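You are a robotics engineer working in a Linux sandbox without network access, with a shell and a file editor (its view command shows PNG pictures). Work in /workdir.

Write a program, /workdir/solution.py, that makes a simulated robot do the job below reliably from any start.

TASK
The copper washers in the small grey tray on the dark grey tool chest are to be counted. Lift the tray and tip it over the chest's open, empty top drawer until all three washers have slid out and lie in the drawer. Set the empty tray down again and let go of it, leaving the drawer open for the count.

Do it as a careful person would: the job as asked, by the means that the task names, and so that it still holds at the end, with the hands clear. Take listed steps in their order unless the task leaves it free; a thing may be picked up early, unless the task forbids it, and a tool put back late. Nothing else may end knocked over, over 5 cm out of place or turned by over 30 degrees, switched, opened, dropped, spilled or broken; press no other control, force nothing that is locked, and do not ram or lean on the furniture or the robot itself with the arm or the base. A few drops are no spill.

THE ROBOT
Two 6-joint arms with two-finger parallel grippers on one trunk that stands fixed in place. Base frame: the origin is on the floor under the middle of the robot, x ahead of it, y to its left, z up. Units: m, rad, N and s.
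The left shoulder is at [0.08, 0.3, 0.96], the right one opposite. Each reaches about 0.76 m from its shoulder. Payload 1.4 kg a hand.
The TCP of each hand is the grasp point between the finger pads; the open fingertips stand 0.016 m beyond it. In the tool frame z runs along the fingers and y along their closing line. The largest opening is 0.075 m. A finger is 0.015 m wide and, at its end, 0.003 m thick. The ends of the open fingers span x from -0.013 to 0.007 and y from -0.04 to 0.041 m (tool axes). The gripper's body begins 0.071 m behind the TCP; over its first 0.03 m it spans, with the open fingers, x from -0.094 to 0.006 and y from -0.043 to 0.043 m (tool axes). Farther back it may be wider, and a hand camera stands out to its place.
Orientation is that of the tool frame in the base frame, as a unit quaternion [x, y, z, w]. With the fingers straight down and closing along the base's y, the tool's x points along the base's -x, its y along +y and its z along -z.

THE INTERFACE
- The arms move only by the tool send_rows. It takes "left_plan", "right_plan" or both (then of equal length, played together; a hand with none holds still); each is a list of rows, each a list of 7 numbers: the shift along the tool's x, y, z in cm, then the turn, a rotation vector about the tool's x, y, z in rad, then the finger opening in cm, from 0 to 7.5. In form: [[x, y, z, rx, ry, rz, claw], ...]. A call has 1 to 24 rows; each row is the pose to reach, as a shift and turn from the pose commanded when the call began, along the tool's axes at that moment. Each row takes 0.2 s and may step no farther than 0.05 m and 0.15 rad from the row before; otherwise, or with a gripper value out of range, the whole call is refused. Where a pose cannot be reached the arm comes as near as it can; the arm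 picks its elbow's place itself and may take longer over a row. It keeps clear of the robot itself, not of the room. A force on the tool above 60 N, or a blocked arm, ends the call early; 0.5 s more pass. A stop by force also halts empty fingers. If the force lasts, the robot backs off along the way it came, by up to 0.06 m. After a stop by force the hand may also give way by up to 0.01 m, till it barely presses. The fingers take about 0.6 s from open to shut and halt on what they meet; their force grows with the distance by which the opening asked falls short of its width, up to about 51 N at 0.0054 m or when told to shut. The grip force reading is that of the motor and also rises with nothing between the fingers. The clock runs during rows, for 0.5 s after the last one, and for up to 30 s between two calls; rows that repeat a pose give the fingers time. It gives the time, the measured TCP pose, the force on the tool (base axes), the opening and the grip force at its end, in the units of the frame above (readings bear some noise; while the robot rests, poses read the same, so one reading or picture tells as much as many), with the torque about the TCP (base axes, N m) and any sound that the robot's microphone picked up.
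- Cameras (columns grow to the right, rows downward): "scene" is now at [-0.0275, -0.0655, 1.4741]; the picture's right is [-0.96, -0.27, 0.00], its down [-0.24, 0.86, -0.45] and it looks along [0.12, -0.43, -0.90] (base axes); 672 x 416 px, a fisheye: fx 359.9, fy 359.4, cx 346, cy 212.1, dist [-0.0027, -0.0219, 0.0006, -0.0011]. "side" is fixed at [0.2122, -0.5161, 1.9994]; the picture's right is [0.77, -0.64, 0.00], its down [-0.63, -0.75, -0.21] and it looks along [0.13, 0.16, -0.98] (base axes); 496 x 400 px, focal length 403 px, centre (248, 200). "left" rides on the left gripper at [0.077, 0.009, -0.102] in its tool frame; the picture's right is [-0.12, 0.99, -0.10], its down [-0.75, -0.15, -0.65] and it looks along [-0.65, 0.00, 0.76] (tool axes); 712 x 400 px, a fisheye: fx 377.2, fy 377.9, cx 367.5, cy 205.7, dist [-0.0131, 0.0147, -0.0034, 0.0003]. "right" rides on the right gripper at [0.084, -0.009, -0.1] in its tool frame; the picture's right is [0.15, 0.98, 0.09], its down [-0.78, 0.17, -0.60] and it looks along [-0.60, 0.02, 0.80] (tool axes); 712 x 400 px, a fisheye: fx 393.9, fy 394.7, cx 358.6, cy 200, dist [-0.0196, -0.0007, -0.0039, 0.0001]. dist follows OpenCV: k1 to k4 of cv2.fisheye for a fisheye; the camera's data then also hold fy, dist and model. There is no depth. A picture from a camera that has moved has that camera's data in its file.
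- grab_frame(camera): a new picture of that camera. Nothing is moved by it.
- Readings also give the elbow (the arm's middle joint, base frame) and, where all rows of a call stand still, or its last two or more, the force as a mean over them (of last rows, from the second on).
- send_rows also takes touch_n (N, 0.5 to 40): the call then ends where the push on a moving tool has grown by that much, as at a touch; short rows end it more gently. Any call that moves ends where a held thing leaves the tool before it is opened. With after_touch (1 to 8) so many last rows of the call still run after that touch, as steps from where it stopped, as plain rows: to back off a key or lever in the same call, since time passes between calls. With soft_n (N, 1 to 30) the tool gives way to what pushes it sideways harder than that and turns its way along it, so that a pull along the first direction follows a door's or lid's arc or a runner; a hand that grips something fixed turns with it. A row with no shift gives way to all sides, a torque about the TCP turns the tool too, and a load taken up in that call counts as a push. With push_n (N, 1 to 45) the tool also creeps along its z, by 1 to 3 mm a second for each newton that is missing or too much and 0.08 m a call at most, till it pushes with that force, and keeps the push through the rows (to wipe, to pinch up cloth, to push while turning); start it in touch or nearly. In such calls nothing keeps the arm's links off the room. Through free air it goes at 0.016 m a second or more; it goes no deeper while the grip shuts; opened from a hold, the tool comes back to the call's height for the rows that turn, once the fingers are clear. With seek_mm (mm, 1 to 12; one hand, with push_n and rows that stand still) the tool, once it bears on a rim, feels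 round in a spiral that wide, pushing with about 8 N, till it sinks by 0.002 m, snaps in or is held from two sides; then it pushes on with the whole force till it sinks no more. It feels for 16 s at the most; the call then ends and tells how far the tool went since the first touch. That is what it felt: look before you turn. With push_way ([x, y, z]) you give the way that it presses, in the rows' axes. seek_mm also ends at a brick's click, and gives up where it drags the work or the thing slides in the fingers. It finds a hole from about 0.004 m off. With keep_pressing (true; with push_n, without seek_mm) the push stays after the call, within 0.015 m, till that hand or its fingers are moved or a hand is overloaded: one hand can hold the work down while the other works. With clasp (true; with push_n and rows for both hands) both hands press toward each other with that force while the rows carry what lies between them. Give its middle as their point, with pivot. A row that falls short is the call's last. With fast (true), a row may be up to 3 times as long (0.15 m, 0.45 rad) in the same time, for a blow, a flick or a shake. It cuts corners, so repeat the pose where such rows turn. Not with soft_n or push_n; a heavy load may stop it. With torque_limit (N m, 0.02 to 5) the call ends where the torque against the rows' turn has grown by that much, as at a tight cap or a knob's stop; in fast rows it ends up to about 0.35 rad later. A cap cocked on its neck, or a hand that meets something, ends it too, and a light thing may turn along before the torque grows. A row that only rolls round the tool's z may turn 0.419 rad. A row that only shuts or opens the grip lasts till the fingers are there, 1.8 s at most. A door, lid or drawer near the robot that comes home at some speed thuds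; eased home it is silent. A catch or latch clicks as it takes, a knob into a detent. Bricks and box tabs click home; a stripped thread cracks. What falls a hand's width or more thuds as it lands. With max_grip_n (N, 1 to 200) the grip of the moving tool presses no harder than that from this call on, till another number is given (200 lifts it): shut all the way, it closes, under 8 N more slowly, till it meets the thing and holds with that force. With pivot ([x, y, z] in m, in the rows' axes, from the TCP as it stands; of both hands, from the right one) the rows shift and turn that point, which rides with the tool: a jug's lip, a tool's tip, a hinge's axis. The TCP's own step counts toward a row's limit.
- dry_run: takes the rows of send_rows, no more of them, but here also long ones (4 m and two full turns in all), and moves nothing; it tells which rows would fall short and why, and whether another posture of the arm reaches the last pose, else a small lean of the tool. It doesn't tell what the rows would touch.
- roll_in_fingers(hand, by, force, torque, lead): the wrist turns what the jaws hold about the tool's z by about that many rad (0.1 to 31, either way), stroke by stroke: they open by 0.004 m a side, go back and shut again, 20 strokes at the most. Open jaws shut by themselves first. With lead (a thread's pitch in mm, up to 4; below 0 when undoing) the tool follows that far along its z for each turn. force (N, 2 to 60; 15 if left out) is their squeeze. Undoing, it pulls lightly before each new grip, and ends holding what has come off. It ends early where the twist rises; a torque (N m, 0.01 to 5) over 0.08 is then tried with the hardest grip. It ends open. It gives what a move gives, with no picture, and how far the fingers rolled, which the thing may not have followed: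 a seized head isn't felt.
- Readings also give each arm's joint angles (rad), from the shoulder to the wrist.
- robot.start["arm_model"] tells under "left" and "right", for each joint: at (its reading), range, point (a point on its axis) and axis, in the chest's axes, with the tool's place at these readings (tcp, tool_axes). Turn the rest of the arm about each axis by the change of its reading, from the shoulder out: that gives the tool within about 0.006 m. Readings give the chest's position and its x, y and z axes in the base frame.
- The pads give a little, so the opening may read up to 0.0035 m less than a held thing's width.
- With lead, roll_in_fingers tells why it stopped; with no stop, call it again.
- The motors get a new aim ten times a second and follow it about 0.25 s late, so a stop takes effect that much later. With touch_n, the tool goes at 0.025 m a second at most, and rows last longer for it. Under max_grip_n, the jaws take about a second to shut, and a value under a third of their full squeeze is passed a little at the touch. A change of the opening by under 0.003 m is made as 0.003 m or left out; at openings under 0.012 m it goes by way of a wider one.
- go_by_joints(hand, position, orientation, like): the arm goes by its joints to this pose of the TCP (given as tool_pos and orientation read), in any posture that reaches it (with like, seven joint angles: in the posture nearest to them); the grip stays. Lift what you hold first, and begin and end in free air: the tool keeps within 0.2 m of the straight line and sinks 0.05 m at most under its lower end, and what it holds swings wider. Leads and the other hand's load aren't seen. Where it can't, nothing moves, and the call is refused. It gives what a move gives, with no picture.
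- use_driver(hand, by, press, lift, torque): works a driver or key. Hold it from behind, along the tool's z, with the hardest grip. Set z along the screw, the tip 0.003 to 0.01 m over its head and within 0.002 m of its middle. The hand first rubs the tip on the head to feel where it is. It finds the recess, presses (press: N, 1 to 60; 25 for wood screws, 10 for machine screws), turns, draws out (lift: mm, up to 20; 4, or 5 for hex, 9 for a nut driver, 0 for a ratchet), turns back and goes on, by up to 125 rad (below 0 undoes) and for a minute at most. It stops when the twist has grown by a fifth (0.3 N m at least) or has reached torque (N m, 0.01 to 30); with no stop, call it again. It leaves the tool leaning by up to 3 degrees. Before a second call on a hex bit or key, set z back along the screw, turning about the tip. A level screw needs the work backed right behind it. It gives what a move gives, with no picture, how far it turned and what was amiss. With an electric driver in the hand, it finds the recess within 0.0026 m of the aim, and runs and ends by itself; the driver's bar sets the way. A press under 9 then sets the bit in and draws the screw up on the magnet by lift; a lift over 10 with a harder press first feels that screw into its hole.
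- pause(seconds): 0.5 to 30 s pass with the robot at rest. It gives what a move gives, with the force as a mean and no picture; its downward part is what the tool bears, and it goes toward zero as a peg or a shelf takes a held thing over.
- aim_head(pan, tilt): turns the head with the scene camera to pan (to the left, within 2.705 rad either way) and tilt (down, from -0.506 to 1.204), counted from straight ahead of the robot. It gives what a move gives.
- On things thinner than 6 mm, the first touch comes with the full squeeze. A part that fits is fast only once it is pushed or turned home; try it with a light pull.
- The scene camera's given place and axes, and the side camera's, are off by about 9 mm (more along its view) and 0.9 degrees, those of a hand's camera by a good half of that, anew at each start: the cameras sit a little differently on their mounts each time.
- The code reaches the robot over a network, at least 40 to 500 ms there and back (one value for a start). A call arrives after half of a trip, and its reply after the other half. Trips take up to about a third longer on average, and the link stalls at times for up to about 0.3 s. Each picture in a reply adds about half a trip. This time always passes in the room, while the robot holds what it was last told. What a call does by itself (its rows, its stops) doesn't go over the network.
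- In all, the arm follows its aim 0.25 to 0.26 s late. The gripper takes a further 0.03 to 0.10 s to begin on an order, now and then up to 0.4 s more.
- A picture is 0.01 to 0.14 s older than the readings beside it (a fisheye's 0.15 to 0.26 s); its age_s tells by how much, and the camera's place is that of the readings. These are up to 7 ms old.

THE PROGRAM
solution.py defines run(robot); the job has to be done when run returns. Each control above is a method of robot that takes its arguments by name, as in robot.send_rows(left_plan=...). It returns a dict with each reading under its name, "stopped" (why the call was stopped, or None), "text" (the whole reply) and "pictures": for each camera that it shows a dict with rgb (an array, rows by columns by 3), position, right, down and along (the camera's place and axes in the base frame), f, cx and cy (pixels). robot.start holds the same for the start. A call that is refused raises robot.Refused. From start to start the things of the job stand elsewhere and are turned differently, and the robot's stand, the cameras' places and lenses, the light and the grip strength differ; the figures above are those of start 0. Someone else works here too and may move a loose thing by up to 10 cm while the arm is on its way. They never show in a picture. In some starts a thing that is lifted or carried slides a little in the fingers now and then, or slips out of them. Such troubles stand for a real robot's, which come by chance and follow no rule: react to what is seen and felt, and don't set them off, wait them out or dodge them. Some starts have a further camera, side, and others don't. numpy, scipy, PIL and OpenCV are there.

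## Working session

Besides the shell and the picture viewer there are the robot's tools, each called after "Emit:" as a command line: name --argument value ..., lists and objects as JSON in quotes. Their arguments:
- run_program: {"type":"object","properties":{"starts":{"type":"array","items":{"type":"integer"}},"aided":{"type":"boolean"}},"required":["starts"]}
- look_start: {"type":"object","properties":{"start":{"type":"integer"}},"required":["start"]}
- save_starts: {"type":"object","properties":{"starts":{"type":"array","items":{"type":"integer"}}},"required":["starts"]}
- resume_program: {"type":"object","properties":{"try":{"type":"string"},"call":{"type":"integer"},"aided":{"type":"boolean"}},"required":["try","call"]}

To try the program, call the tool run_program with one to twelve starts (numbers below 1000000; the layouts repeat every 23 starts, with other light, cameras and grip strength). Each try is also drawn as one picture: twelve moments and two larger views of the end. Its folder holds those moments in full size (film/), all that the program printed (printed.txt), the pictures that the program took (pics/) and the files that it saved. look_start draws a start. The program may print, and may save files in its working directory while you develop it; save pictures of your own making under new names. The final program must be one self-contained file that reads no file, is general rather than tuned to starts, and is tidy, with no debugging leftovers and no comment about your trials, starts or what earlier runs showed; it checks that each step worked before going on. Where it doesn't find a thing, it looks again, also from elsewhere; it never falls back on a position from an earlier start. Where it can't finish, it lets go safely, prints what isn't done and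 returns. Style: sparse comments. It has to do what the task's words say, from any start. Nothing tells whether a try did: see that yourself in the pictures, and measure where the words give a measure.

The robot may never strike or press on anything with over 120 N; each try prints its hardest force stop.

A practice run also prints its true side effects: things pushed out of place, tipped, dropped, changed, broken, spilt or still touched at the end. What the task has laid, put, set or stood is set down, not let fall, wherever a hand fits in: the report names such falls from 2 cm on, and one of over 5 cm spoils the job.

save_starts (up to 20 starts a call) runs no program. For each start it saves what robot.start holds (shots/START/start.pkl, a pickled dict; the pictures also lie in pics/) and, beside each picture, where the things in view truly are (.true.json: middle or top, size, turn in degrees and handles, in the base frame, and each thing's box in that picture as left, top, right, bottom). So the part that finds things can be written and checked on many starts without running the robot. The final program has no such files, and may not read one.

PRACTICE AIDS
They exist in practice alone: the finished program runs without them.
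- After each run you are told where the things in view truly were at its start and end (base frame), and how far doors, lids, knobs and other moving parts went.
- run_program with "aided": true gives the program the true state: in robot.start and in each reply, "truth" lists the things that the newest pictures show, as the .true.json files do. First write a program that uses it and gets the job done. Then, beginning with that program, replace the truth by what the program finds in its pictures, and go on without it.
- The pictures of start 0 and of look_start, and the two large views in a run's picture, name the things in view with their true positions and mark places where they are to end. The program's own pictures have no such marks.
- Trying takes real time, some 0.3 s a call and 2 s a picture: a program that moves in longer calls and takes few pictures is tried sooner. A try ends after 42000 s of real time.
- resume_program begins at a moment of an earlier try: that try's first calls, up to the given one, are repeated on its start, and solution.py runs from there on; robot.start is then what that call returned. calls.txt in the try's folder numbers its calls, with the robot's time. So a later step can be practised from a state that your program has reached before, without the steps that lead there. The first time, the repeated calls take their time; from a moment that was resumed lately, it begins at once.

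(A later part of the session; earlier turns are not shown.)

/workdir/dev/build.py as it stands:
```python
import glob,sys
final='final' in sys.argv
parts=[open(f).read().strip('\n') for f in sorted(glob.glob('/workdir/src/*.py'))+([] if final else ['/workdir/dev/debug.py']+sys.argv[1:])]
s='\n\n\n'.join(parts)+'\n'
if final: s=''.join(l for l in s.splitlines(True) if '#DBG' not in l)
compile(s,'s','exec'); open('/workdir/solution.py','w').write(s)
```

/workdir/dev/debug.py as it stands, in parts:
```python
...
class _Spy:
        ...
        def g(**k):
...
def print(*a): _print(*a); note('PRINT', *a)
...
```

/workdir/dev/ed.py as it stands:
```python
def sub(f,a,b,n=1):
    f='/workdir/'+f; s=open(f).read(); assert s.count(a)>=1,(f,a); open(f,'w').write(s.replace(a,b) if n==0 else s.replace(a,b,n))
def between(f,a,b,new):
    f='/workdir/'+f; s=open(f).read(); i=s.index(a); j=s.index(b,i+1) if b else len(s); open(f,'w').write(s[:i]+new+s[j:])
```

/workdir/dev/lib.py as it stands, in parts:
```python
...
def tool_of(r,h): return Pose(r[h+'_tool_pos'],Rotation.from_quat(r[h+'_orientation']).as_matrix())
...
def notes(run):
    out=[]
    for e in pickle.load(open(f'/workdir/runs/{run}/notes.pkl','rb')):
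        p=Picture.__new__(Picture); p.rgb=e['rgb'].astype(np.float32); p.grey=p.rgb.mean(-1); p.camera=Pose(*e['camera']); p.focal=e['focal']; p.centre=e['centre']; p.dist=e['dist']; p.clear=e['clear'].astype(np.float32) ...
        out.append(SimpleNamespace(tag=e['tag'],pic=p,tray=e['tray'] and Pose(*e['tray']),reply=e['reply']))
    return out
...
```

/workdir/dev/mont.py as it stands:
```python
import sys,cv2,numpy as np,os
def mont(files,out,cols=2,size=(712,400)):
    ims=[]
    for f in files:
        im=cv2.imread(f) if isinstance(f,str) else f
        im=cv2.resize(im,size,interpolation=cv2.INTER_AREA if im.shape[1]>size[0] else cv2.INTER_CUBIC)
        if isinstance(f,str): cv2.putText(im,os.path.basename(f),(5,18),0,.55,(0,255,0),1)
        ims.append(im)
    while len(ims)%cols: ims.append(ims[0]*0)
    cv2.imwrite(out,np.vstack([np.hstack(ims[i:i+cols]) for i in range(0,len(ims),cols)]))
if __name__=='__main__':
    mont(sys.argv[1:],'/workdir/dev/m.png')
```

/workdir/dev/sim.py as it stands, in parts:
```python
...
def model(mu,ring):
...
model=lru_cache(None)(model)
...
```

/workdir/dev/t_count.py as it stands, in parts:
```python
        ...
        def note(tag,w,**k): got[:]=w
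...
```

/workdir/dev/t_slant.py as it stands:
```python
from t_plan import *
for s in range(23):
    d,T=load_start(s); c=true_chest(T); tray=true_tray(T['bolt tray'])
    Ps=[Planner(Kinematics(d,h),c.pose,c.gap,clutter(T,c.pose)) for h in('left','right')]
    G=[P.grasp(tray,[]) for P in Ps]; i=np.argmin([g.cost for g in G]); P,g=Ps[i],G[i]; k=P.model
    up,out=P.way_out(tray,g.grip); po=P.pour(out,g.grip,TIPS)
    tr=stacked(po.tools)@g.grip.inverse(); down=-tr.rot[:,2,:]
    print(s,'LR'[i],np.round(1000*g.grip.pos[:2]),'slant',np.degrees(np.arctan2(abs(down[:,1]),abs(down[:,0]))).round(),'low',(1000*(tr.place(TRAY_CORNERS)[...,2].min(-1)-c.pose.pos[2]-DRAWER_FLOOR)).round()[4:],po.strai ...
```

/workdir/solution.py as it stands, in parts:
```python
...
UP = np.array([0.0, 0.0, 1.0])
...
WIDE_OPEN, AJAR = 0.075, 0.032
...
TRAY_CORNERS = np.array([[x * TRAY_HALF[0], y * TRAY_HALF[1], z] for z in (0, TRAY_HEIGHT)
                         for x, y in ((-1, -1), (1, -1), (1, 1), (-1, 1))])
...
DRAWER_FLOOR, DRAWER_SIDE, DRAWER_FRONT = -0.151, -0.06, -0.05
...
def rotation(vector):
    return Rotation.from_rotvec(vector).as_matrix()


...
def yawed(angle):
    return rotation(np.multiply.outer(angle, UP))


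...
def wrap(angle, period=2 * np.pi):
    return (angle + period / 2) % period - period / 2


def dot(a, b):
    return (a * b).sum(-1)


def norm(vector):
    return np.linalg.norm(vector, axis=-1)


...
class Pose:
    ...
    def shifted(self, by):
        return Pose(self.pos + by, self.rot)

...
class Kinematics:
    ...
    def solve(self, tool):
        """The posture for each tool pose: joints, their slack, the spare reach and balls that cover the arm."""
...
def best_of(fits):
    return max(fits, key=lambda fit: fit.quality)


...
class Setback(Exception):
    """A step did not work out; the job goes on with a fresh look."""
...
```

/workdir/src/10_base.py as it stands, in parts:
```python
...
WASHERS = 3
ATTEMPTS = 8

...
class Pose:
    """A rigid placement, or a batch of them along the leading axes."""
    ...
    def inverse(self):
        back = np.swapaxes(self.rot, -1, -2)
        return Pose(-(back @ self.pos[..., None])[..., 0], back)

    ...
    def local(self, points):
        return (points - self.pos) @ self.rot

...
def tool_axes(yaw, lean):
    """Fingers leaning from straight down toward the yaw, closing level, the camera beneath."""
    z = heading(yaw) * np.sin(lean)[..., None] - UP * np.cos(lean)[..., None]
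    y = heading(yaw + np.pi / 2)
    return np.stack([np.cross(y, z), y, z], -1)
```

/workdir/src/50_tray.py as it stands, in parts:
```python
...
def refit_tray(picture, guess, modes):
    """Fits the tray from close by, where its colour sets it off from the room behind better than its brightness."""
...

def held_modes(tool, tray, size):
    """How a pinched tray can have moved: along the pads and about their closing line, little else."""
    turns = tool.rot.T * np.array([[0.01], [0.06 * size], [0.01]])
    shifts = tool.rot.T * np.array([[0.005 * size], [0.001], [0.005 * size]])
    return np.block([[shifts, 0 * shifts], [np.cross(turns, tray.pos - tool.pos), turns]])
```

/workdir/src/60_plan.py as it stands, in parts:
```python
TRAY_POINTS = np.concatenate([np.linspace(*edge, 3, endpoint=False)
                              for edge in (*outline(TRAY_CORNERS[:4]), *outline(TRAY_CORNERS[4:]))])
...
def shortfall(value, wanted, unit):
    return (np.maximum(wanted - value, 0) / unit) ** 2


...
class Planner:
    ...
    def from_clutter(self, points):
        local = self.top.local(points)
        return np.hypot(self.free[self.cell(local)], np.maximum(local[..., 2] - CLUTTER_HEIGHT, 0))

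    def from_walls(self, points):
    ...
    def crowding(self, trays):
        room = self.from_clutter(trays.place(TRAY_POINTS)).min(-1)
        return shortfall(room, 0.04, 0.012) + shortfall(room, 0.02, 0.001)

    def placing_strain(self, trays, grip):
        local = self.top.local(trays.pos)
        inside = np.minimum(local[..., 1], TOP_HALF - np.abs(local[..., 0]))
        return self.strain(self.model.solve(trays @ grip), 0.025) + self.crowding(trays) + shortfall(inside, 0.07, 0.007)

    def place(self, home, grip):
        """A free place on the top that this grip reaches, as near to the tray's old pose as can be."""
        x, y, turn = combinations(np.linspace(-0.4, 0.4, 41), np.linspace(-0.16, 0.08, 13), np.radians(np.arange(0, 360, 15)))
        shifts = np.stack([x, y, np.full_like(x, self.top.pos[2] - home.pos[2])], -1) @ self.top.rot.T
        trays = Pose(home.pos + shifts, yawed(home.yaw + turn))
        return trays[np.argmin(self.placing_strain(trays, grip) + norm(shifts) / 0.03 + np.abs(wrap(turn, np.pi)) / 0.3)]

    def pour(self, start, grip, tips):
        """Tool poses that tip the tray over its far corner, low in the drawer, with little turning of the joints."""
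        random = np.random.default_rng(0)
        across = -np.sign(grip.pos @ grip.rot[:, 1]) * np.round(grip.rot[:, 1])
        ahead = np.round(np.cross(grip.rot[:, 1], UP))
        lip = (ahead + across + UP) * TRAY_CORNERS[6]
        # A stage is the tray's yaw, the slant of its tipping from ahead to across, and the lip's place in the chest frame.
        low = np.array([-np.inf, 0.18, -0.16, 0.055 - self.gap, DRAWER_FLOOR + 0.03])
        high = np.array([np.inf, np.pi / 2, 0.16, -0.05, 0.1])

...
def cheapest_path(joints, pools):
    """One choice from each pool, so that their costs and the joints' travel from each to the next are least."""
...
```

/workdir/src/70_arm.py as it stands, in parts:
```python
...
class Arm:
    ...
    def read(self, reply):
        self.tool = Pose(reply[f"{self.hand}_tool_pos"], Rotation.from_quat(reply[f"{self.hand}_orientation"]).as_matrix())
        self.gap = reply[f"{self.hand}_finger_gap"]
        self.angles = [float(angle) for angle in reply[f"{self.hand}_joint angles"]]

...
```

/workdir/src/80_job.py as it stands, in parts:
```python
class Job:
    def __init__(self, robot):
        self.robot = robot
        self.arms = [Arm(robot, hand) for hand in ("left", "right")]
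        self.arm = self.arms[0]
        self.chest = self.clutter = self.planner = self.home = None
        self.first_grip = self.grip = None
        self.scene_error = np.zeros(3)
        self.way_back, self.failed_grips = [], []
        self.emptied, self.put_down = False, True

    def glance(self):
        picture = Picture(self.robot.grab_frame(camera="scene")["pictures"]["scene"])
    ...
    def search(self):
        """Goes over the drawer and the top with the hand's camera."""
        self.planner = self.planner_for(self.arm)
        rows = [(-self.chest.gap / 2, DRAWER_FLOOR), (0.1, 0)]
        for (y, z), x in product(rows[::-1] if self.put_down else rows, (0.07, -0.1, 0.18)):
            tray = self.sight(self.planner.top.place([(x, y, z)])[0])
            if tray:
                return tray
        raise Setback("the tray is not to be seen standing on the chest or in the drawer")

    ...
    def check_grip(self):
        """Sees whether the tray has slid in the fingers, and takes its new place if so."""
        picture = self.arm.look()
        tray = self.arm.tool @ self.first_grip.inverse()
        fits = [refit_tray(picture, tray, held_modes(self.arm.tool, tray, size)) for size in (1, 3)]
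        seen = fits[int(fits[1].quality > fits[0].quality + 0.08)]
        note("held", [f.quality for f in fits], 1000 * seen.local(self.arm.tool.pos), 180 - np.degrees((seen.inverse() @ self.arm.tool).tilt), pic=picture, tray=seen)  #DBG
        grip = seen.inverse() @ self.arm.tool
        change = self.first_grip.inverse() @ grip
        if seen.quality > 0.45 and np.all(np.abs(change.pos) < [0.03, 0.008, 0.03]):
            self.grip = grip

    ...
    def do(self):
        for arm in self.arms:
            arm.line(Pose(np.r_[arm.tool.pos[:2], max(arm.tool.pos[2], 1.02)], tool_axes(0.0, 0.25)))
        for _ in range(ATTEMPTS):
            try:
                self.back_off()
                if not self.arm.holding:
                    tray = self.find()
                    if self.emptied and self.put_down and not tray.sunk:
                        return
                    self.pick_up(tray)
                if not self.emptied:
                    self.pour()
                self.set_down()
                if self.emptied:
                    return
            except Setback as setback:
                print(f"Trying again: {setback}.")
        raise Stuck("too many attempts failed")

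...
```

```bash
cd /workdir/dev && for d in ../runs/020_*; do echo ${d##*start} $(grep " tip " $d/notes.txt | tr -d '[' | sed 's/\]/|/g' | cut -d' ' -f4- | awk -F'\\|\\|' 'NR<3{printf "%s ;; ",$1} NR==3{print}'); done; grep -n -B6 -A22 "slipped" ../runs/020_start120/notes.txt | grep -v "truth washers" | cut -c1-150; tail -5 ../runs/020_start120/notes.txt; python t_count.py 020_start120 020_start103
```

```text
103 88 aim 29 read 28 skew 13 84 33 ;; 100 aim 38 read 38 skew 13 96 43 ;; 108 aim 53 read 49 skew 13 | |
105 88 aim 29 read 26 skew -8 92 23 ;; 100 aim 30 read 27 skew -8 104 26 ;; 108 aim 30 read 27 skew -8 112 26|| -60 23 1 180| -12 21 1 180| -46 37 3 7||
109 88 aim 29 read 23 skew 5 88 21 ;; 100 aim 30 read 24 skew 5 99 21 ;; 108 aim 30 read 23 skew 5 107 20|| -52 20 1 180| -17 -21 1 180| -8 35 1 180||
110 88 aim 29 read 25 skew 6 84 24 ;; 100 aim 30 read 25 skew 6 95 25 ;; 108 aim 30 read 25 skew 6 103 24|| 63 -34 1 180| 16 17 33 164| 17 -39 1 180||
112 88 aim 31 read 26 skew 11 85 32 ;; 100 aim 30 read 22 skew 11 96 30 ;; 108 aim 31 read 21 skew 11 104 29|| -62 -31 1 180| -25 -18 1 180| -44 35 1 0||
115 88 aim 29 read 23 skew -2 85 15 ;; 100 aim 30 read 22 skew -2 96 15 ;; 108 aim 30 read 21 skew -2 104 13|| 23 27 2 180| -16 7 22 160| 7 -6 2 0||
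118 88 aim 29 read 26 skew 13 89 24 ;; 100 aim 30 read 24 skew 13 100 23 ;; 108 aim 30 read 24 skew 13 108 23|| 46 -17 1 0| 17 0 1 180| 1 -37 1 0||
120 88 aim 29 read 24 skew -1 85 21 ;; 100 aim 32 read 25 skew -1 97 20 ;; 108 aim 32 read 23 skew -1 105 18|| -65 20 2 180| -11 -15 27 20| -13 35 2 0||
12-33 t56 close 0.713 [-42.4 -53.7 19.8] [7.43 6.68 -0.060]
13-36 t59 shut 0.003 [1.38 -0.953 1.11]
14-41 t64 truth t tray [[0.701 -0.091 0.877] 7]
16-41 t64 held [0.74 0.738] [-25.1 -50.7 22.7] 59.4
17-42 t67 ! send_rows stopped in row 5 (right hand): the held thing left the tool; the commanded pose is now the measured one []
18:42 t67 PRINT Trying again: the tray slipped out of the fingers.
19-47 t73 truth t tray [[0.66 -0.124 0.846] 8]
21-47 t73 spotted [0.894 [0.122 0.033 0.000]]
22-50 t82 sight 0.91 [0.66 -0.124 0.825] [8.62 1.7] 3
23-50 t82 true [0.663 -0.115 0.829]
24-50 t82 top 0.34 [0.030 -0.027 -0.005] [0.055 -0.013 -0.012]
25-50 t82 grasp right 0.000 [-32.6 -48.5 21.3] 60
26-54 t88 close 0.776 [-91 -46.2 76.5] [2.81 -1.99 1.49]
27-60 t96 close 0.622 [-45.9 -57.7 20.7] [9.65 12.2 -0.465]
28-62 t99 shut 0.003 [-1.18 -4.47 -2.6]
29-66 t102 truth t tray [[0.654 -0.123 0.876] 10]
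31-66 t102 held [0.71 0.71] [-26.7 -50.8 17.4] 58.3
32-69 t106 truth t tray [[0.541 -0.177 0.901] 10]
34-69 t106 held [0.684 0.684] [-26.5 -51.1 17.5] 58.5
35-69 t106 pour 0.172 5.63
36-70 t114 tip 88 aim 29 read 24 skew -1 [[85 21]] [[-18 -22 68 85] [-13 -16 42 95] [11 0 52 85]]
37-71 t115 tip 100 aim 32 read 25 skew -1 [[97 20]] [[-53 12 14 109] [-17 -8 29 15] [3 11 18 76]]
38-72 t117 tip 108 aim 32 read 23 skew -1 [[105 18]] [[-65 20 2 180] [-11 -15 27 20] [-13 35 2 0]]
39-79 t130 truth t tray [[0.484 -0.122 0.892] 35]
97 t152 true [0.724 -0.084 0.832]
102 t160 count [[-0.026 -0.072 0.003] [0.015 -0.105 0.003]]
105 t165 count [[-0.017 -0.054 0.003] [0.024 -0.086 0.003]]
108 t170 count [[-0.013 -0.048 0.003] [0.026 -0.080 0.003]]
110 t174 PRINT The tray stands empty on the chest; 2 of 3 washers are in sight in the drawer.
6
```

View /workdir/dev/m.png

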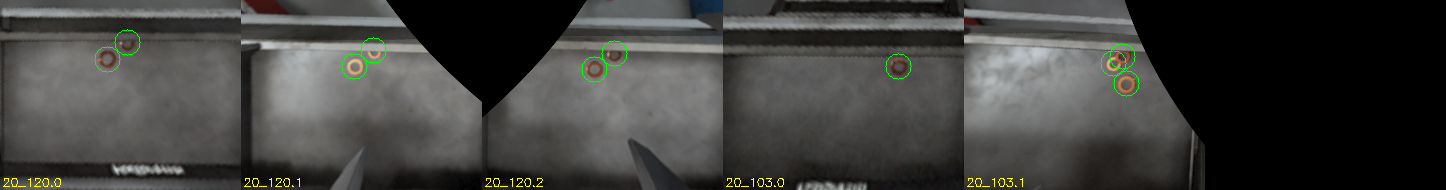

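```bash
cd /workdir/dev && cat > t_held.py <<'E'
from lib import *
import re
num=lambda l:[float(x) for x in re.findall(r'-?\d+\.?\d*(?:e[-+]?\d+)?',l.split(None,3)[3])]
def modes(tool,tray,turn,shift):
    turns = tool.rot.T * np.array([[0.01], [turn], [0.01]]); shifts = tool.rot.T * np.array([[shift], [0.001], [shift]])
    return np.block([[shifts, 0 * shifts], [np.cross(turns, tray.pos - tool.pos), turns]])
for pat in sys.argv[1:]:
  for f in sorted(glob.glob(f'/workdir/runs/{pat}*/notes.txt')):
    run=f.split('/')[-2]; L=open(f).read().split('\n'); gl=[l for l in L if ' grasp ' in l][-1]; g=num(gl); h=gl.split()[3]; miss=np.array(num([l for l in L if ' shut ' in l][-1])[1:])/1000
    grip=Pose(np.array(g[1:4])/1000+miss*[1,0,1],tool_axes(np.pi*(g[1]>0),np.radians(g[4]))); o=[]
    for e in [e for e in notes(run) if e.tag=='held'][-4:]:
        tool=tool_of(e.reply,h); tray=tool@grip.inverse()
        F=[refit_tray(e.pic,tray,modes(tool,tray,*m)) for m in((.02,.005),(.06,.005),(.18,.015))]
        o.append(' '.join('%d:%d'%(100*x.quality,round(180-np.degrees((x.inverse()@tool).tilt)-g[4])) for x in F))
    print(run[9:],' | '.join(o))
E
python t_held.py 017 020
```

```text
112 82:0 82:2 82:3 | 81:0 81:1 81:2 | 80:0 80:-1 80:-1 | 79:1 80:5 81:7
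113 71:0 71:0 71:0 | 77:0 77:0 77:0 | 77:-1 77:-2 77:-3 | 70:0 70:0 70:0
114 69:0 71:4 71:4 | 71:1 71:1 71:1 | 69:0 70:1 69:1 | 72:0 72:1 69:10
115 82:-1 82:-2 82:-3 | 81:-1 80:-2 80:-2 | 77:-1 78:-1 78:-1 | 81:-1 81:-2 81:-3
116 82:0 82:0 82:1 | 72:-1 75:-6 77:-13 | 85:0 85:0 85:1 | 82:0 82:2 82:2
117 80:-1 80:-3 80:-4 | 70:1 70:1 70:1 | 73:2 73:3 74:3 | 74:2 75:3 75:5
118 76:-1 76:-1 76:-2 | 68:-1 69:-1 69:-1 | 72:1 70:-9 70:-11 | 83:0 83:-1 82:0
119 75:-2 75:-2 75:-2 | 75:-1 75:-1 75:-1 | 70:-1 70:-1 70:-1 | 73:-1 74:-2 74:-2
120 70:0 70:0 70:0 | 67:0 67:0 67:0 | 59:1 59:1 47:13 | 64:2 67:3 67:3
121 74:0 74:0 74:0 | 61:0 61:0 61:0 | 74:-2 74:-4 75:-11 | 63:0 63:0 63:0
122 71:0 72:2 72:6 | 76:0 75:0 75:0 | 66:0 67:4 68:11 | 65:0 65:-1 69:17
20 80:1 81:3 81:6 | 81:0 81:2 81:3 | 73:1 77:11 79:15 | 67:1 73:11 80:19
103 80:1 80:2 80:3 | 78:1 78:2 78:2 | 76:1 76:2 76:2 | 82:0 82:1 82:1
105 74:-1 74:-2 75:-8 | 72:0 72:0 72:0 | 66:1 66:1 69:-11 | 68:0 68:0 68:0
109 65:-1 65:-1 65:-1 | 61:0 61:-1 61:-1 | 65:0 65:0 65:0 | 64:0 64:-1 64:-1
110 69:0 70:-2 70:-8 | 79:0 79:2 79:3 | 68:1 68:2 68:4 | 74:1 75:3 75:5
112 82:0 82:1 82:2 | 82:0 82:2 82:2 | 80:1 80:3 80:5 | 77:2 82:8 82:11
115 81:-2 80:-4 80:-4 | 81:-2 79:-1 80:-4 | 78:-2 77:-2 77:-2 | 81:-2 81:-4 81:-4
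118 83:0 83:0 83:0 | 73:0 73:0 73:0 | 73:-1 73:-2 71:-9 | 84:0 84:1 84:2
120 73:-1 71:-2 70:-2 | 70:-1 68:-2 68:-2 | 60:-1 60:-1 60:-1 | 72:0 72:0 72:0
```

```bash
cd /workdir/dev && python - <<'E'
from ed import *
between('src/50_tray.py','def held_modes',None,'''def held_modes(tool, tray, slide, turn):
    """How a pinched tray can have moved: along the pads and about their closing line, little else."""
    turns = tool.rot.T * np.array([[0.01], [turn], [0.01]])
    shifts = tool.rot.T * np.array([[slide], [0.001], [slide]])
    return np.block([[shifts, 0 * shifts], [np.cross(turns, tray.pos - tool.pos), turns]])
''')
between('src/80_job.py','        fits = [refit_tray(picture, tray, held_modes','        note("held"','''        fits = [refit_tray(picture, tray, held_modes(self.arm.tool, tray, slide, turn))
                for slide, turn in ((0.005, 0.02), (0.008, 0.06), (0.015, 0.18))]
        seen = fits[np.argmax([fit.quality - 0.04 * looseness for looseness, fit in enumerate(fits)])]
''')
sub('src/10_base.py','ATTEMPTS = 8','ATTEMPTS = 12')
sub('src/60_plan.py','''"""Tool poses that tip the tray over its far corner, low in the drawer, with little turning of the joints."""''','''"""Tool poses that tip the tray low in the drawer, nearly square over its far wall so that the washers land flat."""''')
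E
sed -n '/def pour/,/def showing/p' ../src/60_plan.py; cat drop.py when.py t_drawer.py
```

```text
    def pour(self, start, grip, tips):
        """Tool poses that tip the tray low in the drawer, nearly square over its far wall so that the washers land flat."""
        random = np.random.default_rng(0)
        across = -np.sign(grip.pos @ grip.rot[:, 1]) * np.round(grip.rot[:, 1])
        ahead = np.round(np.cross(grip.rot[:, 1], UP))
        lip = (ahead + across + UP) * TRAY_CORNERS[6]
        # A stage is the tray's yaw, the slant of its tipping from ahead to across, and the lip's place in the chest frame.
        low = np.array([-np.inf, 0.18, -0.16, 0.055 - self.gap, DRAWER_FLOOR + 0.03])
        high = np.array([np.inf, np.pi / 2, 0.16, -0.05, 0.1])

        def rate(stages, tip):
            down = np.outer(np.cos(stages[:, 1]), ahead) + np.outer(np.sin(stages[:, 1]), across)
            trays = self.top @ Pose(stages[:, 2:], yawed(stages[:, 0]) @ rotation(tip * np.cross(UP, down))) @ Pose(-lip)
            posture, points = self.model.solve(trays @ grip), trays.place(TRAY_POINTS)
            room = np.minimum(self.from_walls(points), self.from_clutter(points)).min(-1)
            strain = self.strain(posture, 0.04) + shortfall(room, 0.05, 0.015)
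            miss = (stages[:, 2:] - [0, -self.gap / 2, low[4]]) / [0.2, 0.1, 0.015]
            aimless = dot(miss, miss) * np.interp(tip, [1.3, 1.5, 1.8, 2.1], [0, 1, 1, 0.1])
            askew = shortfall(0.2, stages[:, 1], np.interp(tip, [0.7, 1.0, 1.2, 1.5, 1.9, 2.1], [0.2, 0.6, 0.6, 0.2, 0.2, 0.6]))
            return SimpleNamespace(stages=stages, tools=trays @ grip, joints=posture.joints, strain=strain,
                                   cost=strain + strain ** 2 + aimless + askew)

        pools = [rate(random.uniform([-np.pi, *low[1:]], [np.pi, *high[1:4], low[4] + 0.07 if tip > 1.4 else high[4]],
                                     (5000, 5)), tip) for tip in tips]
        pools = [pool.stages[np.argsort(pool.cost)[:400]] for pool in pools]
        for turn in range(15):
            pools = [rate(stages, tip) for stages, tip in zip(pools, tips)]
            path, cost = cheapest_path(self.model.solve(start).joints, pools)
            chosen = list(zip(pools, path))
            changes = np.vstack([np.zeros(5), random.normal(size=(250, 5)) * [0.3, 0.3, 0.04, 0.03, 0.02] * 0.82 ** turn])
            pools = [np.clip(pool.stages[i] + changes, low, high) for pool, i in chosen]
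        return SimpleNamespace(tools=[pool.tools[i] for pool, i in chosen], cost=cost,
                               strain=max(pool.strain[i] for pool, i in chosen))

    def showing(self, start, grip, eye):
_follow = Arm.follow
_DROP = {'done': False}
def follow(self, poses):
    job = _DROP['job']
    if not _DROP['done'] and self.holding and job.grip is not None and not job.put_down:
        for i, pose in enumerate(poses):
            tray = pose @ job.grip.inverse()
            if _when(job, tray, job.planner.top.local(tray.pos)):
                _DROP['done'] = True
                _follow(self, poses[:i + 1]); note('DROP', job.planner.top.local(tray.pos), np.degrees(tray.tilt))
                self.opening = 0.014; _follow(self, [self.aim] * 6); self.opening = 0; self.gap = 0; _follow(self, [self.aim] * 3)
                raise Setback('test drop')
    _follow(self, poses)
Arm.follow = follow
_init = Job.__init__
def __init__(self, robot): _DROP['job'] = self; _init(self, robot)
Job.__init__ = __init__
def _when(job, tray, local): return job.emptied and tray.tilt < 0.3
from t_plan import *
rnd=np.random.default_rng(0)
for s in range(23):
    d,T=load_start(s); c=true_chest(T); home=true_tray(T['bolt tray'])
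    Ps=[Planner(Kinematics(d,h),c.pose,c.gap,clutter(T,c.pose)) for h in('left','right')]
    i=np.argmin([P.grasp(home,[]).cost for P in Ps]); out=[]
    for k in range(6):
        tray=c.pose@Pose([rnd.uniform(-.14,.14),rnd.uniform(.08-c.gap,-.05),DRAWER_FLOOR],yawed(rnd.uniform(0,3.14)))
        G=[P.grasp(tray,[]) for P in Ps]; g=G[i]
        out.append('%3d:%4.1f/%4.1f%s'%(round(np.degrees(np.arcsin(-g.grip.rot[2,0]))),g.strain,g.cost,'(%.0f)'%G[1-i].cost if G[1-i].cost<g.cost-1 else '   '))
    h=('left','right')[i]; m=tool_of(d,h).inverse()@Picture(d['pictures'][h]).camera; p=c.pose.place([(0,-c.gap/2,DRAWER_FLOOR)])[0]
    v=Ps[i].viewpoint(p,m,0)
    print('%2d'%s,*out,c.pose.local((v@m).pos)-c.pose.local(p))
```

```bash
cd /workdir/dev && cat > when.py <<'E'
def _when(job, tray, local):
    return local[1] < -0.06 if abs(job.chest.pan) > .5 else tray.tilt > 0.7
E
python build.py drop.py when.py
```

```text
(no output)
```

Emit:
run_program --starts '[113,116,117,119]' --aided true

```text
start 113: the program ran to its end; ended at 593 s after 352 calls; force stops 0; side effects: bolt tray tipped; picture: runs/021_start113/film.png
truly, at the start (base frame, m): bolt tray middle [0.235, -0.862, 0.858], turned -93.0 degrees; grey chest first drawer inside top [0.191, -0.635, 0.692], turned -161.0 degrees; sealing washer middle [0.236, -0.842, 0.849], turned -93.0 degrees; sealing washer middle [0.251, -0.883, 0.849], turned -93.0 degrees; sealing washer middle [0.213, -0.881, 0.849], turned -93.0 degrees; grey chest first drawer middle [0.178, -0.596, 0.718], slid to 0.2973 (shut 0.0, open 0.312)
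truly, at the end (base frame, m): bolt tray middle [0.166, -0.687, 0.742], turned -176.0 degrees; grey chest first drawer inside top [0.191, -0.635, 0.692], turned -161.0 degrees; sealing washer middle [0.042, -0.561, 0.694], turned 87.0 degrees; sealing washer middle [0.212, -0.647, 0.694], turned 40.0 degrees; sealing washer middle [0.046, -0.619, 0.694], turned 55.0 degrees; grey chest first drawer middle [0.178, -0.596, 0.718], slid to 0.2974 (shut 0.0, open 0.312)
truly, parts that move: grey chest first drawer slides from 0 (shut) to 312 (open) mm: 297.3 at the start, 297.3 to 297.4 on the way, 297.4 at the end; grey chest third drawer slides from 0 (shut) to 312 (open) mm: 0 at the start, 0 to 0 on the way, 0 at the end
Trying again: test drop.
Trying again: the tray is not to be seen standing on the chest or in the drawer.
Trying again: the tray is not to be seen standing on the chest or in the drawer.
Trying again: the tray is not to be seen standing on the chest or in the drawer.
Trying again: the tray is not to be seen standing on the chest or in the drawer.
Trying again: the tray is not to be seen standing on the chest or in the drawer.
Trying again: the tray is not to be seen standing on the chest or in the drawer.
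Trying again: the tray is not to be seen standing on the chest or in the drawer.
Trying again: the tray is not to be seen standing on the chest or in the drawer.
Trying again: the tray is not to be seen standing on the chest or in the drawer.
Trying again: the tray is not to be seen standing on the chest or in the drawer.
Trying again: the tray is not to be seen standing on the chest or in the drawer.
Stopped because too many attempts failed. Not done: tipping the washers out, setting the tray down.

start 116: the program ran to its end; ended at 223 s after 152 calls; force stops 0; side effects: none; picture: runs/021_start116/film.png
truly, at the start (base frame, m): bolt tray middle [0.411, 0.751, 0.861], turned 45.0 degrees; grey chest first drawer inside top [0.271, 0.607, 0.695], turned -23.0 degrees; sealing washer middle [0.397, 0.737, 0.852], turned 45.0 degrees; sealing washer middle [0.413, 0.778, 0.852], turned 45.0 degrees; sealing washer middle [0.44, 0.751, 0.852], turned 45.0 degrees; grey chest first drawer middle [0.255, 0.569, 0.721], slid to 0.2718 (shut 0.0, open 0.312); paste tin middle [0.26, 0.86, 0.906], turned -76.0 degrees; balance weight middle [0.65, -0.266, 0.792], turned -33.0 degrees; balancer main switch middle [0.599, -0.344, 0.646], turned to 0.0 degrees (shut 0.0, open 90.0); grey chest second drawer middle [0.363, 0.819, 0.621], slid to 0.0 (shut 0.0, open 0.312); balance weight middle [0.751, -0.332, 0.792], turned -33.0 degrees; pliers middle [0.81, -0.203, 0.791], turned 37.0 degrees; wax tub middle [0.285, 1.046, 0.891], turned 16.0 degrees; grey chest third drawer middle [0.363, 0.819, 0.521], slid to 0.0 (shut 0.0, open 0.312)
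truly, at the end (base frame, m): bolt tray middle [0.416, 0.757, 0.861], turned 42.0 degrees; grey chest first drawer inside top [0.271, 0.607, 0.695], turned -23.0 degrees; sealing washer middle [0.249, 0.616, 0.697], turned -94.0 degrees; sealing washer middle [0.19, 0.585, 0.697], turned 27.0 degrees; sealing washer middle [0.217, 0.577, 0.698], turned 117.0 degrees; grey chest first drawer middle [0.255, 0.569, 0.721], slid to 0.2718 (shut 0.0, open 0.312)
truly, parts that move: grey chest first drawer slides from 0 (shut) to 312 (open) mm: 271.8 at the start, 271.8 to 271.8 on the way, 271.8 at the end; balancer main switch turns from 0 (shut) to 90 (open) degrees: 0 at the start, 0 to 0 on the way, 0 at the end; grey chest second drawer slides from 0 (shut) to 312 (open) mm: 0 at the start, 0 to 0 on the way, 0 at the end; grey chest third drawer slides from 0 (shut) to 312 (open) mm: 0 at the start, 0 to 0 on the way, 0 at the end; grey chest fourth drawer slides from 0 (shut) to 312 (open) mm: 0 at the start, 0 to 0 on the way, 0 at the end
Trying again: test drop.
The tray stands empty on the chest; 3 of 3 washers are in sight in the drawer.

start 117: the program ran to its end; ended at 207 s after 145 calls; force stops 0; side effects: none; picture: runs/021_start117/film.png
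truly, at the start (base frame, m): bolt tray middle [0.681, -0.136, 0.853], turned -5.0 degrees; grey chest first drawer inside top [0.508, -0.113, 0.687], turned -73.0 degrees; sealing washer middle [0.661, -0.134, 0.844], turned -5.0 degrees; sealing washer middle [0.702, -0.119, 0.844], turned -5.0 degrees; sealing washer middle [0.699, -0.157, 0.844], turned -5.0 degrees; grey chest first drawer middle [0.469, -0.125, 0.713], slid to 0.2431 (shut 0.0, open 0.312); paste tin middle [0.614, 0.01, 0.898], turned -50.0 degrees; wax tub middle [0.755, 0.134, 0.883], turned 137.0 degrees; combination spanner middle [0.251, 0.691, 0.81], turned -31.0 degrees; red chest first drawer middle [0.267, 0.72, 0.832], slid to 0.0 (shut 0.0, open 0.328)
truly, at the end (base frame, m): bolt tray middle [0.69, -0.135, 0.853], turned -8.0 degrees; grey chest first drawer inside top [0.508, -0.113, 0.687], turned -73.0 degrees; sealing washer middle [0.441, -0.076, 0.689], turned 84.0 degrees; sealing washer middle [0.43, -0.073, 0.692], turned 48.0 degrees; sealing washer middle [0.44, -0.115, 0.689], turned -168.0 degrees; red chest first drawer middle [0.267, 0.72, 0.832], slid to 0.0 (shut 0.0, open 0.328); rag tub middle [0.401, 0.791, 1.043], turned -30.0 degrees
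truly, parts that move: grey chest first drawer slides from 0 (shut) to 312 (open) mm: 243.1 at the start, 243.1 to 243.2 on the way, 243.2 at the end; red chest first drawer slides from 0 (shut) to 328 (open) mm: 0 at the start, 0 to 0 on the way, 0 at the end; grey chest second drawer slides from 0 (shut) to 312 (open) mm: 0 at the start, 0 to 0 on the way, 0 at the end; grey chest third drawer slides from 0 (shut) to 312 (open) mm: 0 at the start, 0 to 0 on the way, 0 at the end; grey chest fourth drawer slides from 0 (shut) to 312 (open) mm: 39.2 at the start, 39.2 to 39.2 on the way, 39.2 at the end
Trying again: test drop.
The tray stands empty on the chest; 2 of 3 washers are in sight in the drawer.

start 119: the program ran to its end; ended at 183 s after 117 calls; force stops 0; side effects: none; picture: runs/021_start119/film.png
truly, at the start (base frame, m): bolt tray middle [0.675, -0.04, 0.854], turned 3.0 degrees; grey chest first drawer inside top [0.514, -0.066, 0.688], turned -65.0 degrees; sealing washer middle [0.655, -0.041, 0.844], turned 3.0 degrees; sealing washer middle [0.694, -0.02, 0.844], turned 3.0 degrees; sealing washer middle [0.696, -0.058, 0.844], turned 3.0 degrees; paste tin middle [0.6, 0.209, 0.899], turned -43.0 degrees; grey chest first drawer middle [0.477, -0.083, 0.713], slid to 0.2298 (shut 0.0, open 0.312); wax tub middle [0.817, 0.245, 0.884], turned -64.0 degrees
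truly, at the end (base frame, m): bolt tray middle [0.647, -0.026, 0.854], turned 110.0 degrees; grey chest first drawer inside top [0.514, -0.066, 0.688], turned -65.0 degrees; sealing washer middle [0.541, -0.14, 0.689], turned -48.0 degrees; sealing washer middle [0.518, -0.064, 0.689], turned 52.0 degrees; sealing washer middle [0.523, -0.093, 0.691], turned -57.0 degrees; rag tub middle [0.263, 0.807, 1.044], turned -22.0 degrees; red chest first drawer middle [0.141, 0.716, 0.832], slid to 0.0 (shut 0.0, open 0.328); paste tin middle [0.6, 0.209, 0.899], turned -43.0 degrees
truly, parts that move: grey chest first drawer slides from 0 (shut) to 312 (open) mm: 229.8 at the start, 229.8 to 229.9 on the way, 229.9 at the end; red chest first drawer slides from 0 (shut) to 328 (open) mm: 0 at the start, 0 to 0 on the way, 0 at the end; grey chest second drawer slides from 0 (shut) to 312 (open) mm: 51.2 at the start, 51.2 to 51.2 on the way, 51.2 at the end; grey chest third drawer slides from 0 (shut) to 312 (open) mm: 0 at the start, 0 to 0 on the way, 0 at the end; grey chest fifth drawer slides from 0 (shut) to 312 (open) mm: 36.4 at the start, 36.4 to 36.4 on the way, 36.4 at the end
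Trying again: test drop.
The tray stands empty on the chest; 3 of 3 washers are in sight in the drawer.
```

```bash
cd /workdir/dev && grep -v "truth washers" ../runs/021_start113/notes.txt | sed -n '12,34p' | cut -c1-140; python - <<'E'
from mont import *
import glob
fs=sorted(glob.glob('/workdir/runs/021_start113/n??_s*.jpg'))[2:6]
mont(fs,'m.png',2,(640,380))
E
```

```text
34 t50 truth t tray [[0.24 -0.864 0.897] -93]
34 t50 held [0.711 0.721 0.705] [33.2 51.2 25.4] 61.1
37 t54 truth t tray [[0.184 -0.698 0.925] -93]
37 t54 held [0.799 0.799 0.799] [31.1 50.3 25] 60.5
37 t54 pour 0.001 3.32
38 t57 DROP [0.025 -0.060 0.062] 2.2
39 t59 ! send_rows None ['heard: thud, thud, thud, thud']
40 t60 PRINT Trying again: test drop.
46 t67 truth t tray [[0.166 -0.687 0.742] -176]
46 t67 truth drawer 0.297
51 t78 spotted None
54 t82 sight 0.178 [0.163 -0.674 0.764] [5.01 4.16] 1
57 t86 sight 0.319 [0.493 -0.552 0.647] [113 2.27] 0
60 t93 sight 0.264 [-0.046 -0.627 0.746] [111 2.52] 0
63 t98 sight 0.332 [0.258 -0.926 0.877] [121 10.3] 0
66 t102 sight 0.393 [0.514 -0.762 0.806] [17.7 14.5] 0
69 t106 sight 0.307 [0.126 -1.11 0.822] [47.9 9.95] 0
69 t106 PRINT Trying again: the tray is not to be seen standing on the chest or in the drawer.
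79 t126 spotted None
82 t130 sight 0.174 [0.163 -0.675 0.763] [4.54 4.46] 1
85 t134 sight 0.321 [0.463 -0.556 0.674] [110 4.05] 0
88 t140 sight 0.271 [-0.069 -0.636 0.715] [111 3.58] 0
91 t145 sight 0.321 [0.271 -0.952 0.866] [121 8.98] 0
```

View /workdir/dev/m.png

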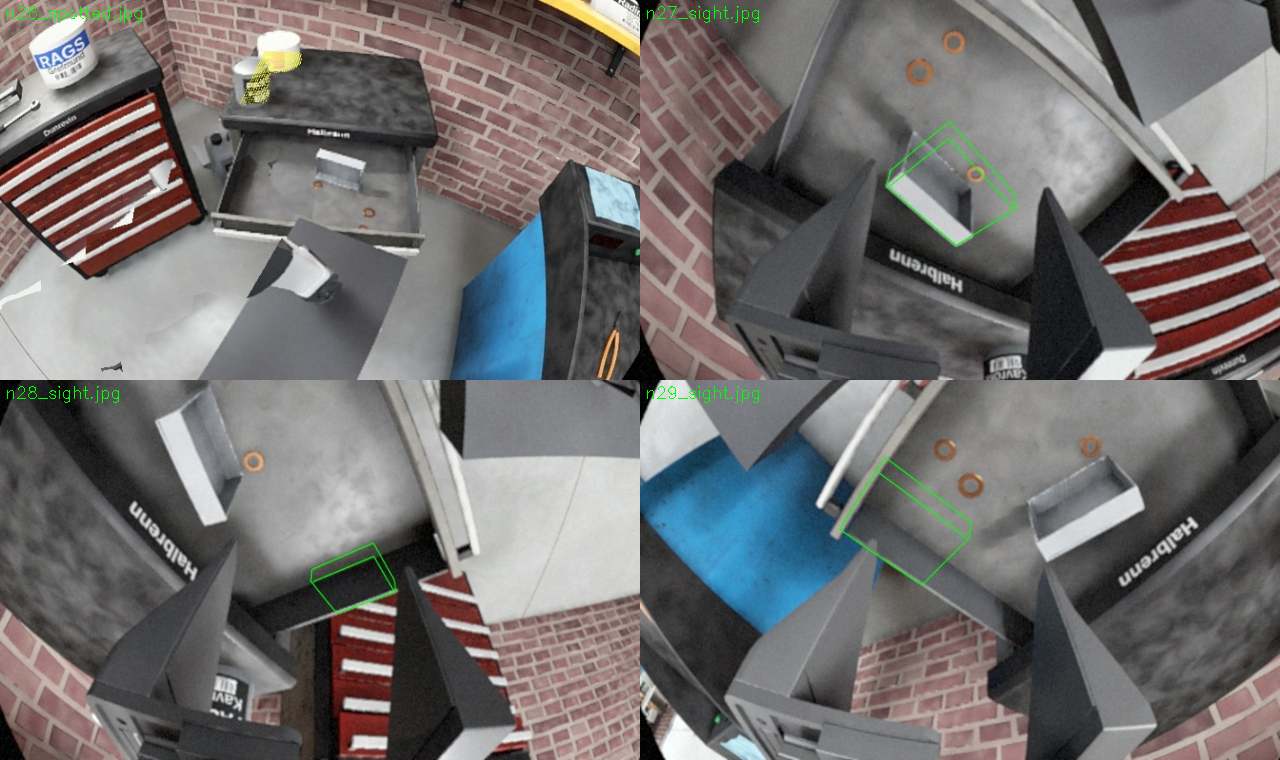

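```bash
cd /workdir/dev && python - <<'E'
from ed import *
sub('src/80_job.py','''        raise Setback("the tray is not to be seen standing on the chest or in the drawer")''','''        self.vain_searches += 1
        trouble = Setback if self.vain_searches < 3 else Stuck
        raise trouble("the tray is not to be seen standing upright on the chest or in the drawer")''')
sub('src/80_job.py','''        self.emptied, self.put_down = False, True
''','''        self.emptied, self.put_down = False, True
        self.vain_searches = 0
''')
E
python build.py final; cd ..; awk 'length>120{print FILENAME": "FNR": "length": "$0}' src/*.py | grep -v DBG; grep -n "note(\|DBG" solution.py; python -m pyflakes solution.py 2>&1 | head; python - <<'E'
import ast,re
s=open('solution.py').read(); t=ast.parse(s)
names=[n.name for n in ast.walk(t) if isinstance(n,(ast.FunctionDef,ast.ClassDef))]+[x.id for n in t.body if isinstance(n,ast.Assign) for x in ast.walk(n.targets[0]) if isinstance(x,ast.Name)]
print([n for n in names if len(re.findall(r'\b'+n+r'\b',s))<2]); print(len(s.splitlines()))
E
```

```text
src/60_plan.py: 74: 121:         """The tool's pose in the tray frame, pinching a wall: flat and near a corner on the top, steep in the drawer."""
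src/60_plan.py: 126: 121:         return self.strain(self.model.solve(trays @ grip), 0.025) + self.crowding(trays) + shortfall(inside, 0.07, 0.007)
src/60_plan.py: 130: 126:         x, y, turn = combinations(np.linspace(-0.4, 0.4, 41), np.linspace(-0.16, 0.08, 13), np.radians(np.arange(0, 360, 15)))
src/60_plan.py: 133: 121:         return trays[np.argmin(self.placing_strain(trays, grip) + norm(shifts) / 0.03 + np.abs(wrap(turn, np.pi)) / 0.3)]
src/60_plan.py: 136: 124:         """Tool poses that tip the tray low in the drawer, nearly square over its far wall so that the washers land flat."""
src/60_plan.py: 141: 123:         # A stage is the tray's yaw, the slant of its tipping from ahead to across, and the lip's place in the chest frame.
src/60_plan.py: 147: 121:             trays = self.top @ Pose(stages[:, 2:], yawed(stages[:, 0]) @ rotation(tip * np.cross(UP, down))) @ Pose(-lip)
src/60_plan.py: 153: 128:             askew = shortfall(0.2, stages[:, 1], np.interp(tip, [0.7, 1.0, 1.2, 1.5, 1.9, 2.1], [0.2, 0.6, 0.6, 0.2, 0.2, 0.6]))
src/60_plan.py: 164: 122:             changes = np.vstack([np.zeros(5), random.normal(size=(250, 5)) * [0.3, 0.3, 0.04, 0.03, 0.02] * 0.82 ** turn])
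src/70_arm.py: 21: 123:         self.tool = Pose(reply[f"{self.hand}_tool_pos"], Rotation.from_quat(reply[f"{self.hand}_orientation"]).as_matrix())
src/80_job.py: 62: 121:             costs += [planner.pour(tray @ grasp.grip, grasp.grip, TIPS).cost for planner, grasp in zip(planners, grasps)]
src/80_job.py: 145: 122:         seen = best_of(refit(picture, tray.shifted(rise * UP), modes) for rise in ((0, -0.022, 0.022) if first else (0,)))
src/80_job.py: 305: 127:         steps = [self.back_off, *[self.set_down] * self.arm.holding, lambda: self.arm.grip(AJAR), self.back_off, self.arm.park]
src/80_job.py: 320: 124:         undone = [text for text, done in (("tipping the washers out", job.emptied), ("setting the tray down", job.put_down))
python3.13: No module named pyflakes
['run', '__matmul__', '__getitem__']
1264
```

```bash
cd /workdir/dev && python - <<'E'
from ed import *
P='src/60_plan.py'
sub(P,'''"""The tool's pose in the tray frame, pinching a wall: flat and near a corner on the top, steep in the drawer."""''','''"""A pinch on a wall, in the tray frame: flat and near a corner on the top, steep in the drawer."""''')
sub(P,'''        return self.strain(self.model.solve(trays @ grip), 0.025) + self.crowding(trays) + shortfall(inside, 0.07, 0.007)''','''        overhang = shortfall(inside, 0.07, 0.007)
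        return self.strain(self.model.solve(trays @ grip), 0.025) + self.crowding(trays) + overhang''')
sub(P,'''np.linspace(-0.16, 0.08, 13), np.radians(np.arange(0, 360, 15)))''','''np.linspace(-0.16, 0.08, 13),
                                  np.radians(np.arange(0, 360, 15)))''')
sub(P,'''        return trays[np.argmin(self.placing_strain(trays, grip) + norm(shifts) / 0.03 + np.abs(wrap(turn, np.pi)) / 0.3)]''','''        change = norm(shifts) / 0.03 + np.abs(wrap(turn, np.pi)) / 0.3
        return trays[np.argmin(self.placing_strain(trays, grip) + change)]''')
between(P,'    def pour(self','    def showing','''    def pour(self, start, grip, tips):
        """Tool poses that tip the tray low in the drawer, squarely over its far wall so that the washers land flat."""
        random = np.random.default_rng(0)
        across = -np.sign(grip.pos @ grip.rot[:, 1]) * np.round(grip.rot[:, 1])
        ahead = np.round(np.cross(grip.rot[:, 1], UP))
        from_lip = Pose(-(ahead + across + UP) * TRAY_CORNERS[6])
        # A stage, in the chest frame: the tray's yaw, the slant of its tipping from ahead to across, the lip's place.
        low = np.array([-np.inf, 0.18, -0.16, 0.055 - self.gap, DRAWER_FLOOR + 0.03])
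        high = np.array([np.inf, np.pi / 2, 0.16, -0.05, 0.1])

        def rate(stages, tip):
            yaw, slant, lip = stages[:, 0], stages[:, 1], stages[:, 2:]
            down = np.outer(np.cos(slant), ahead) + np.outer(np.sin(slant), across)
            trays = self.top @ Pose(lip, yawed(yaw) @ rotation(tip * np.cross(UP, down))) @ from_lip
            posture, points = self.model.solve(trays @ grip), trays.place(TRAY_POINTS)
            room = np.minimum(self.from_walls(points), self.from_clutter(points)).min(-1)
            strain = self.strain(posture, 0.04) + shortfall(room, 0.05, 0.015)
            # The slant counts while the washers line up along the wall and as they leave, the lip's place only then.
            leeway = np.interp(tip, [0.7, 1.0, 1.2, 1.5, 1.9, 2.1], [0.2, 0.6, 0.6, 0.2, 0.2, 0.6])
            leaving = np.interp(tip, [1.3, 1.5, 1.8, 2.1], [0, 1, 1, 0.1])
            miss = (lip - [0, -self.gap / 2, low[4]]) / [0.2, 0.1, 0.015]
            cost = strain + strain ** 2 + leaving * dot(miss, miss) + shortfall(0.2, slant, leeway)
            return SimpleNamespace(stages=stages, tools=trays @ grip, joints=posture.joints, strain=strain, cost=cost)

        def promising(tip):
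            highest = low[4] + 0.07 if tip > 1.4 else high[4]
            stages = random.uniform([-np.pi, *low[1:]], [np.pi, *high[1:4], highest], (5000, 5))
            return stages[np.argsort(rate(stages, tip).cost)[:400]]

        pools = [promising(tip) for tip in tips]
        for spread in 0.82 ** np.arange(15):
            pools = [rate(stages, tip) for stages, tip in zip(pools, tips)]
            path, cost = cheapest_path(self.model.solve(start).joints, pools)
            chosen = list(zip(pools, path))
            changes = np.vstack([np.zeros(5), spread * random.normal(size=(250, 5)) * [0.3, 0.3, 0.04, 0.03, 0.02]])
            pools = [np.clip(pool.stages[i] + changes, low, high) for pool, i in chosen]
        return SimpleNamespace(tools=[pool.tools[i] for pool, i in chosen], cost=cost,
                               strain=max(pool.strain[i] for pool, i in chosen))

''')
sub('src/70_arm.py','''        self.tool = Pose(reply[f"{self.hand}_tool_pos"], Rotation.from_quat(reply[f"{self.hand}_orientation"]).as_matrix())''','''        axes = Rotation.from_quat(reply[f"{self.hand}_orientation"]).as_matrix()
        self.tool = Pose(reply[f"{self.hand}_tool_pos"], axes)''')
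J='src/80_job.py'
sub(J,'''TIPS).cost for planner, grasp in zip(planners, grasps)]''','''TIPS).cost
                      for planner, grasp in zip(planners, grasps)]''')
sub(J,'''        seen = best_of(refit(picture, tray.shifted(rise * UP), modes) for rise in ((0, -0.022, 0.022) if first else (0,)))''','''        rises = (0, -0.022, 0.022) if first else (0,)
        seen = best_of(refit(picture, tray.shifted(rise * UP), modes) for rise in rises)''')
sub(J,'''        steps = [self.back_off, *[self.set_down] * self.arm.holding, lambda: self.arm.grip(AJAR), self.back_off, self.arm.park]
        for step in steps:''','''        steps = [self.back_off, self.set_down] if self.arm.holding else [self.back_off]
        for step in [*steps, lambda: self.arm.grip(AJAR), self.back_off, self.arm.park]:''')
sub(J,'''        undone = [text for text, done in (("tipping the washers out", job.emptied), ("setting the tray down", job.put_down))
                  if not done]
''','''        steps = {"tipping the washers out": job.emptied, "setting the tray down": job.put_down}
        undone = [step for step, done in steps.items() if not done]
''')
sub(J,'''            except Setback as setback:
                print(f"Trying again''','''            except (Setback, self.robot.Refused) as setback:
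                print(f"Trying again''')
E
python t_slant.py | sed 's/\. / /g; s/\.\]/]/g' | sed -n '1p;4p;9p;12p'; python build.py final; cd ..; awk 'length>120' solution.py; grep -n "#" solution.py; tail -45 solution.py
```

```text
0 R [-33 -48] slant [10 10 10 10 10 10 10 12 13 14] low [20 29 30 30 30 45] 0.0 3.7 [0.032 0.029 0.417 2.211]
3 L [-33 -48] slant [11 12 12 15 17 15 15 17 24 30] low [20 29 30 30 35 80] 0.3 7.9 [0.034 0.025 0.242 2.121]
8 L [-33 -48] slant [10 10 10 10 10 10 12 12 15 16] low [21 29 30 30 43 68] 0.1 6.3 [0.037 0.046 0.407 2.963]
11 R [-26 -48] slant [12 12 13 22 23 16 15 16 24 22] low [74 29 38 53 74 96] 0.4 16.2 [0.033 0.045 0.471 2.987]
14:# Tray frame: origin under its middle, x along its long walls.
23:# Chest frame: origin at the middle of the top's front edge, y into the chest.
28:BENCH_HEIGHT = 0.84  # where the search for the top begins
30:# Boxes round the parts of the robot that its left arm could meet; mirrored for the right arm.
121:# Balls (x, y, z, radius) that cover the hand behind its fingertips, in the tool frame.
372:# The drawer's front panel, handle bar and sides, from the panel's inner face.
441:# One finger's outline as the hand camera sees it, from its inner face, in the tool frame.
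545:        # A tray turned by a quarter has much the same outline, so both turns are tried.
790:        # A stage, in the chest frame: the tray's yaw, the slant of its tipping from ahead to across, the lip's place.
801:            # The slant counts while the washers line up along the wall and as they leave, the lip's place only then.
            if seen < WASHERS:
                picture = self.look_at(self.planner.top.place([(x, -self.chest.gap / 2, DRAWER_FLOOR)])[0])
                seen = max(seen, washers_in_drawer(picture, self.planner.top, self.chest.gap))
        self.arm.park()
        return seen

    def do(self):
        for arm in self.arms:
            arm.line(Pose(np.r_[arm.tool.pos[:2], max(arm.tool.pos[2], 1.02)], tool_axes(0.0, 0.25)))
        for _ in range(ATTEMPTS):
            try:
                self.back_off()
                if not self.arm.holding:
                    tray = self.find()
                    if self.emptied and self.put_down and not tray.sunk:
                        return
                    self.pick_up(tray)
                if not self.emptied:
                    self.pour()
                self.set_down()
                if self.emptied:
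                    return
            except (Setback, self.robot.Refused) as setback:
                print(f"Trying again: {setback}.")
        raise Stuck("too many attempts failed")

    def give_up(self):
        steps = [self.back_off, self.set_down] if self.arm.holding else [self.back_off]
        for step in [*steps, lambda: self.arm.grip(AJAR), self.back_off, self.arm.park]:
            try:
                step()
            except (Setback, self.robot.Refused) as trouble:
                print(f"While letting go: {trouble}.")


def run(robot):
    job = Job(robot)
    try:
        job.do()
        print(f"The tray stands empty on the chest; {job.count()} of {WASHERS} washers are in sight in the drawer.")
    except (Stuck, Setback, robot.Refused) as trouble:
        job.give_up()
        steps = {"tipping the washers out": job.emptied, "setting the tray down": job.put_down}
        undone = [step for step, done in steps.items() if not done]
        print(f"Stopped because {trouble}. Not done: {', '.join(undone) or 'the last check'}.")
```

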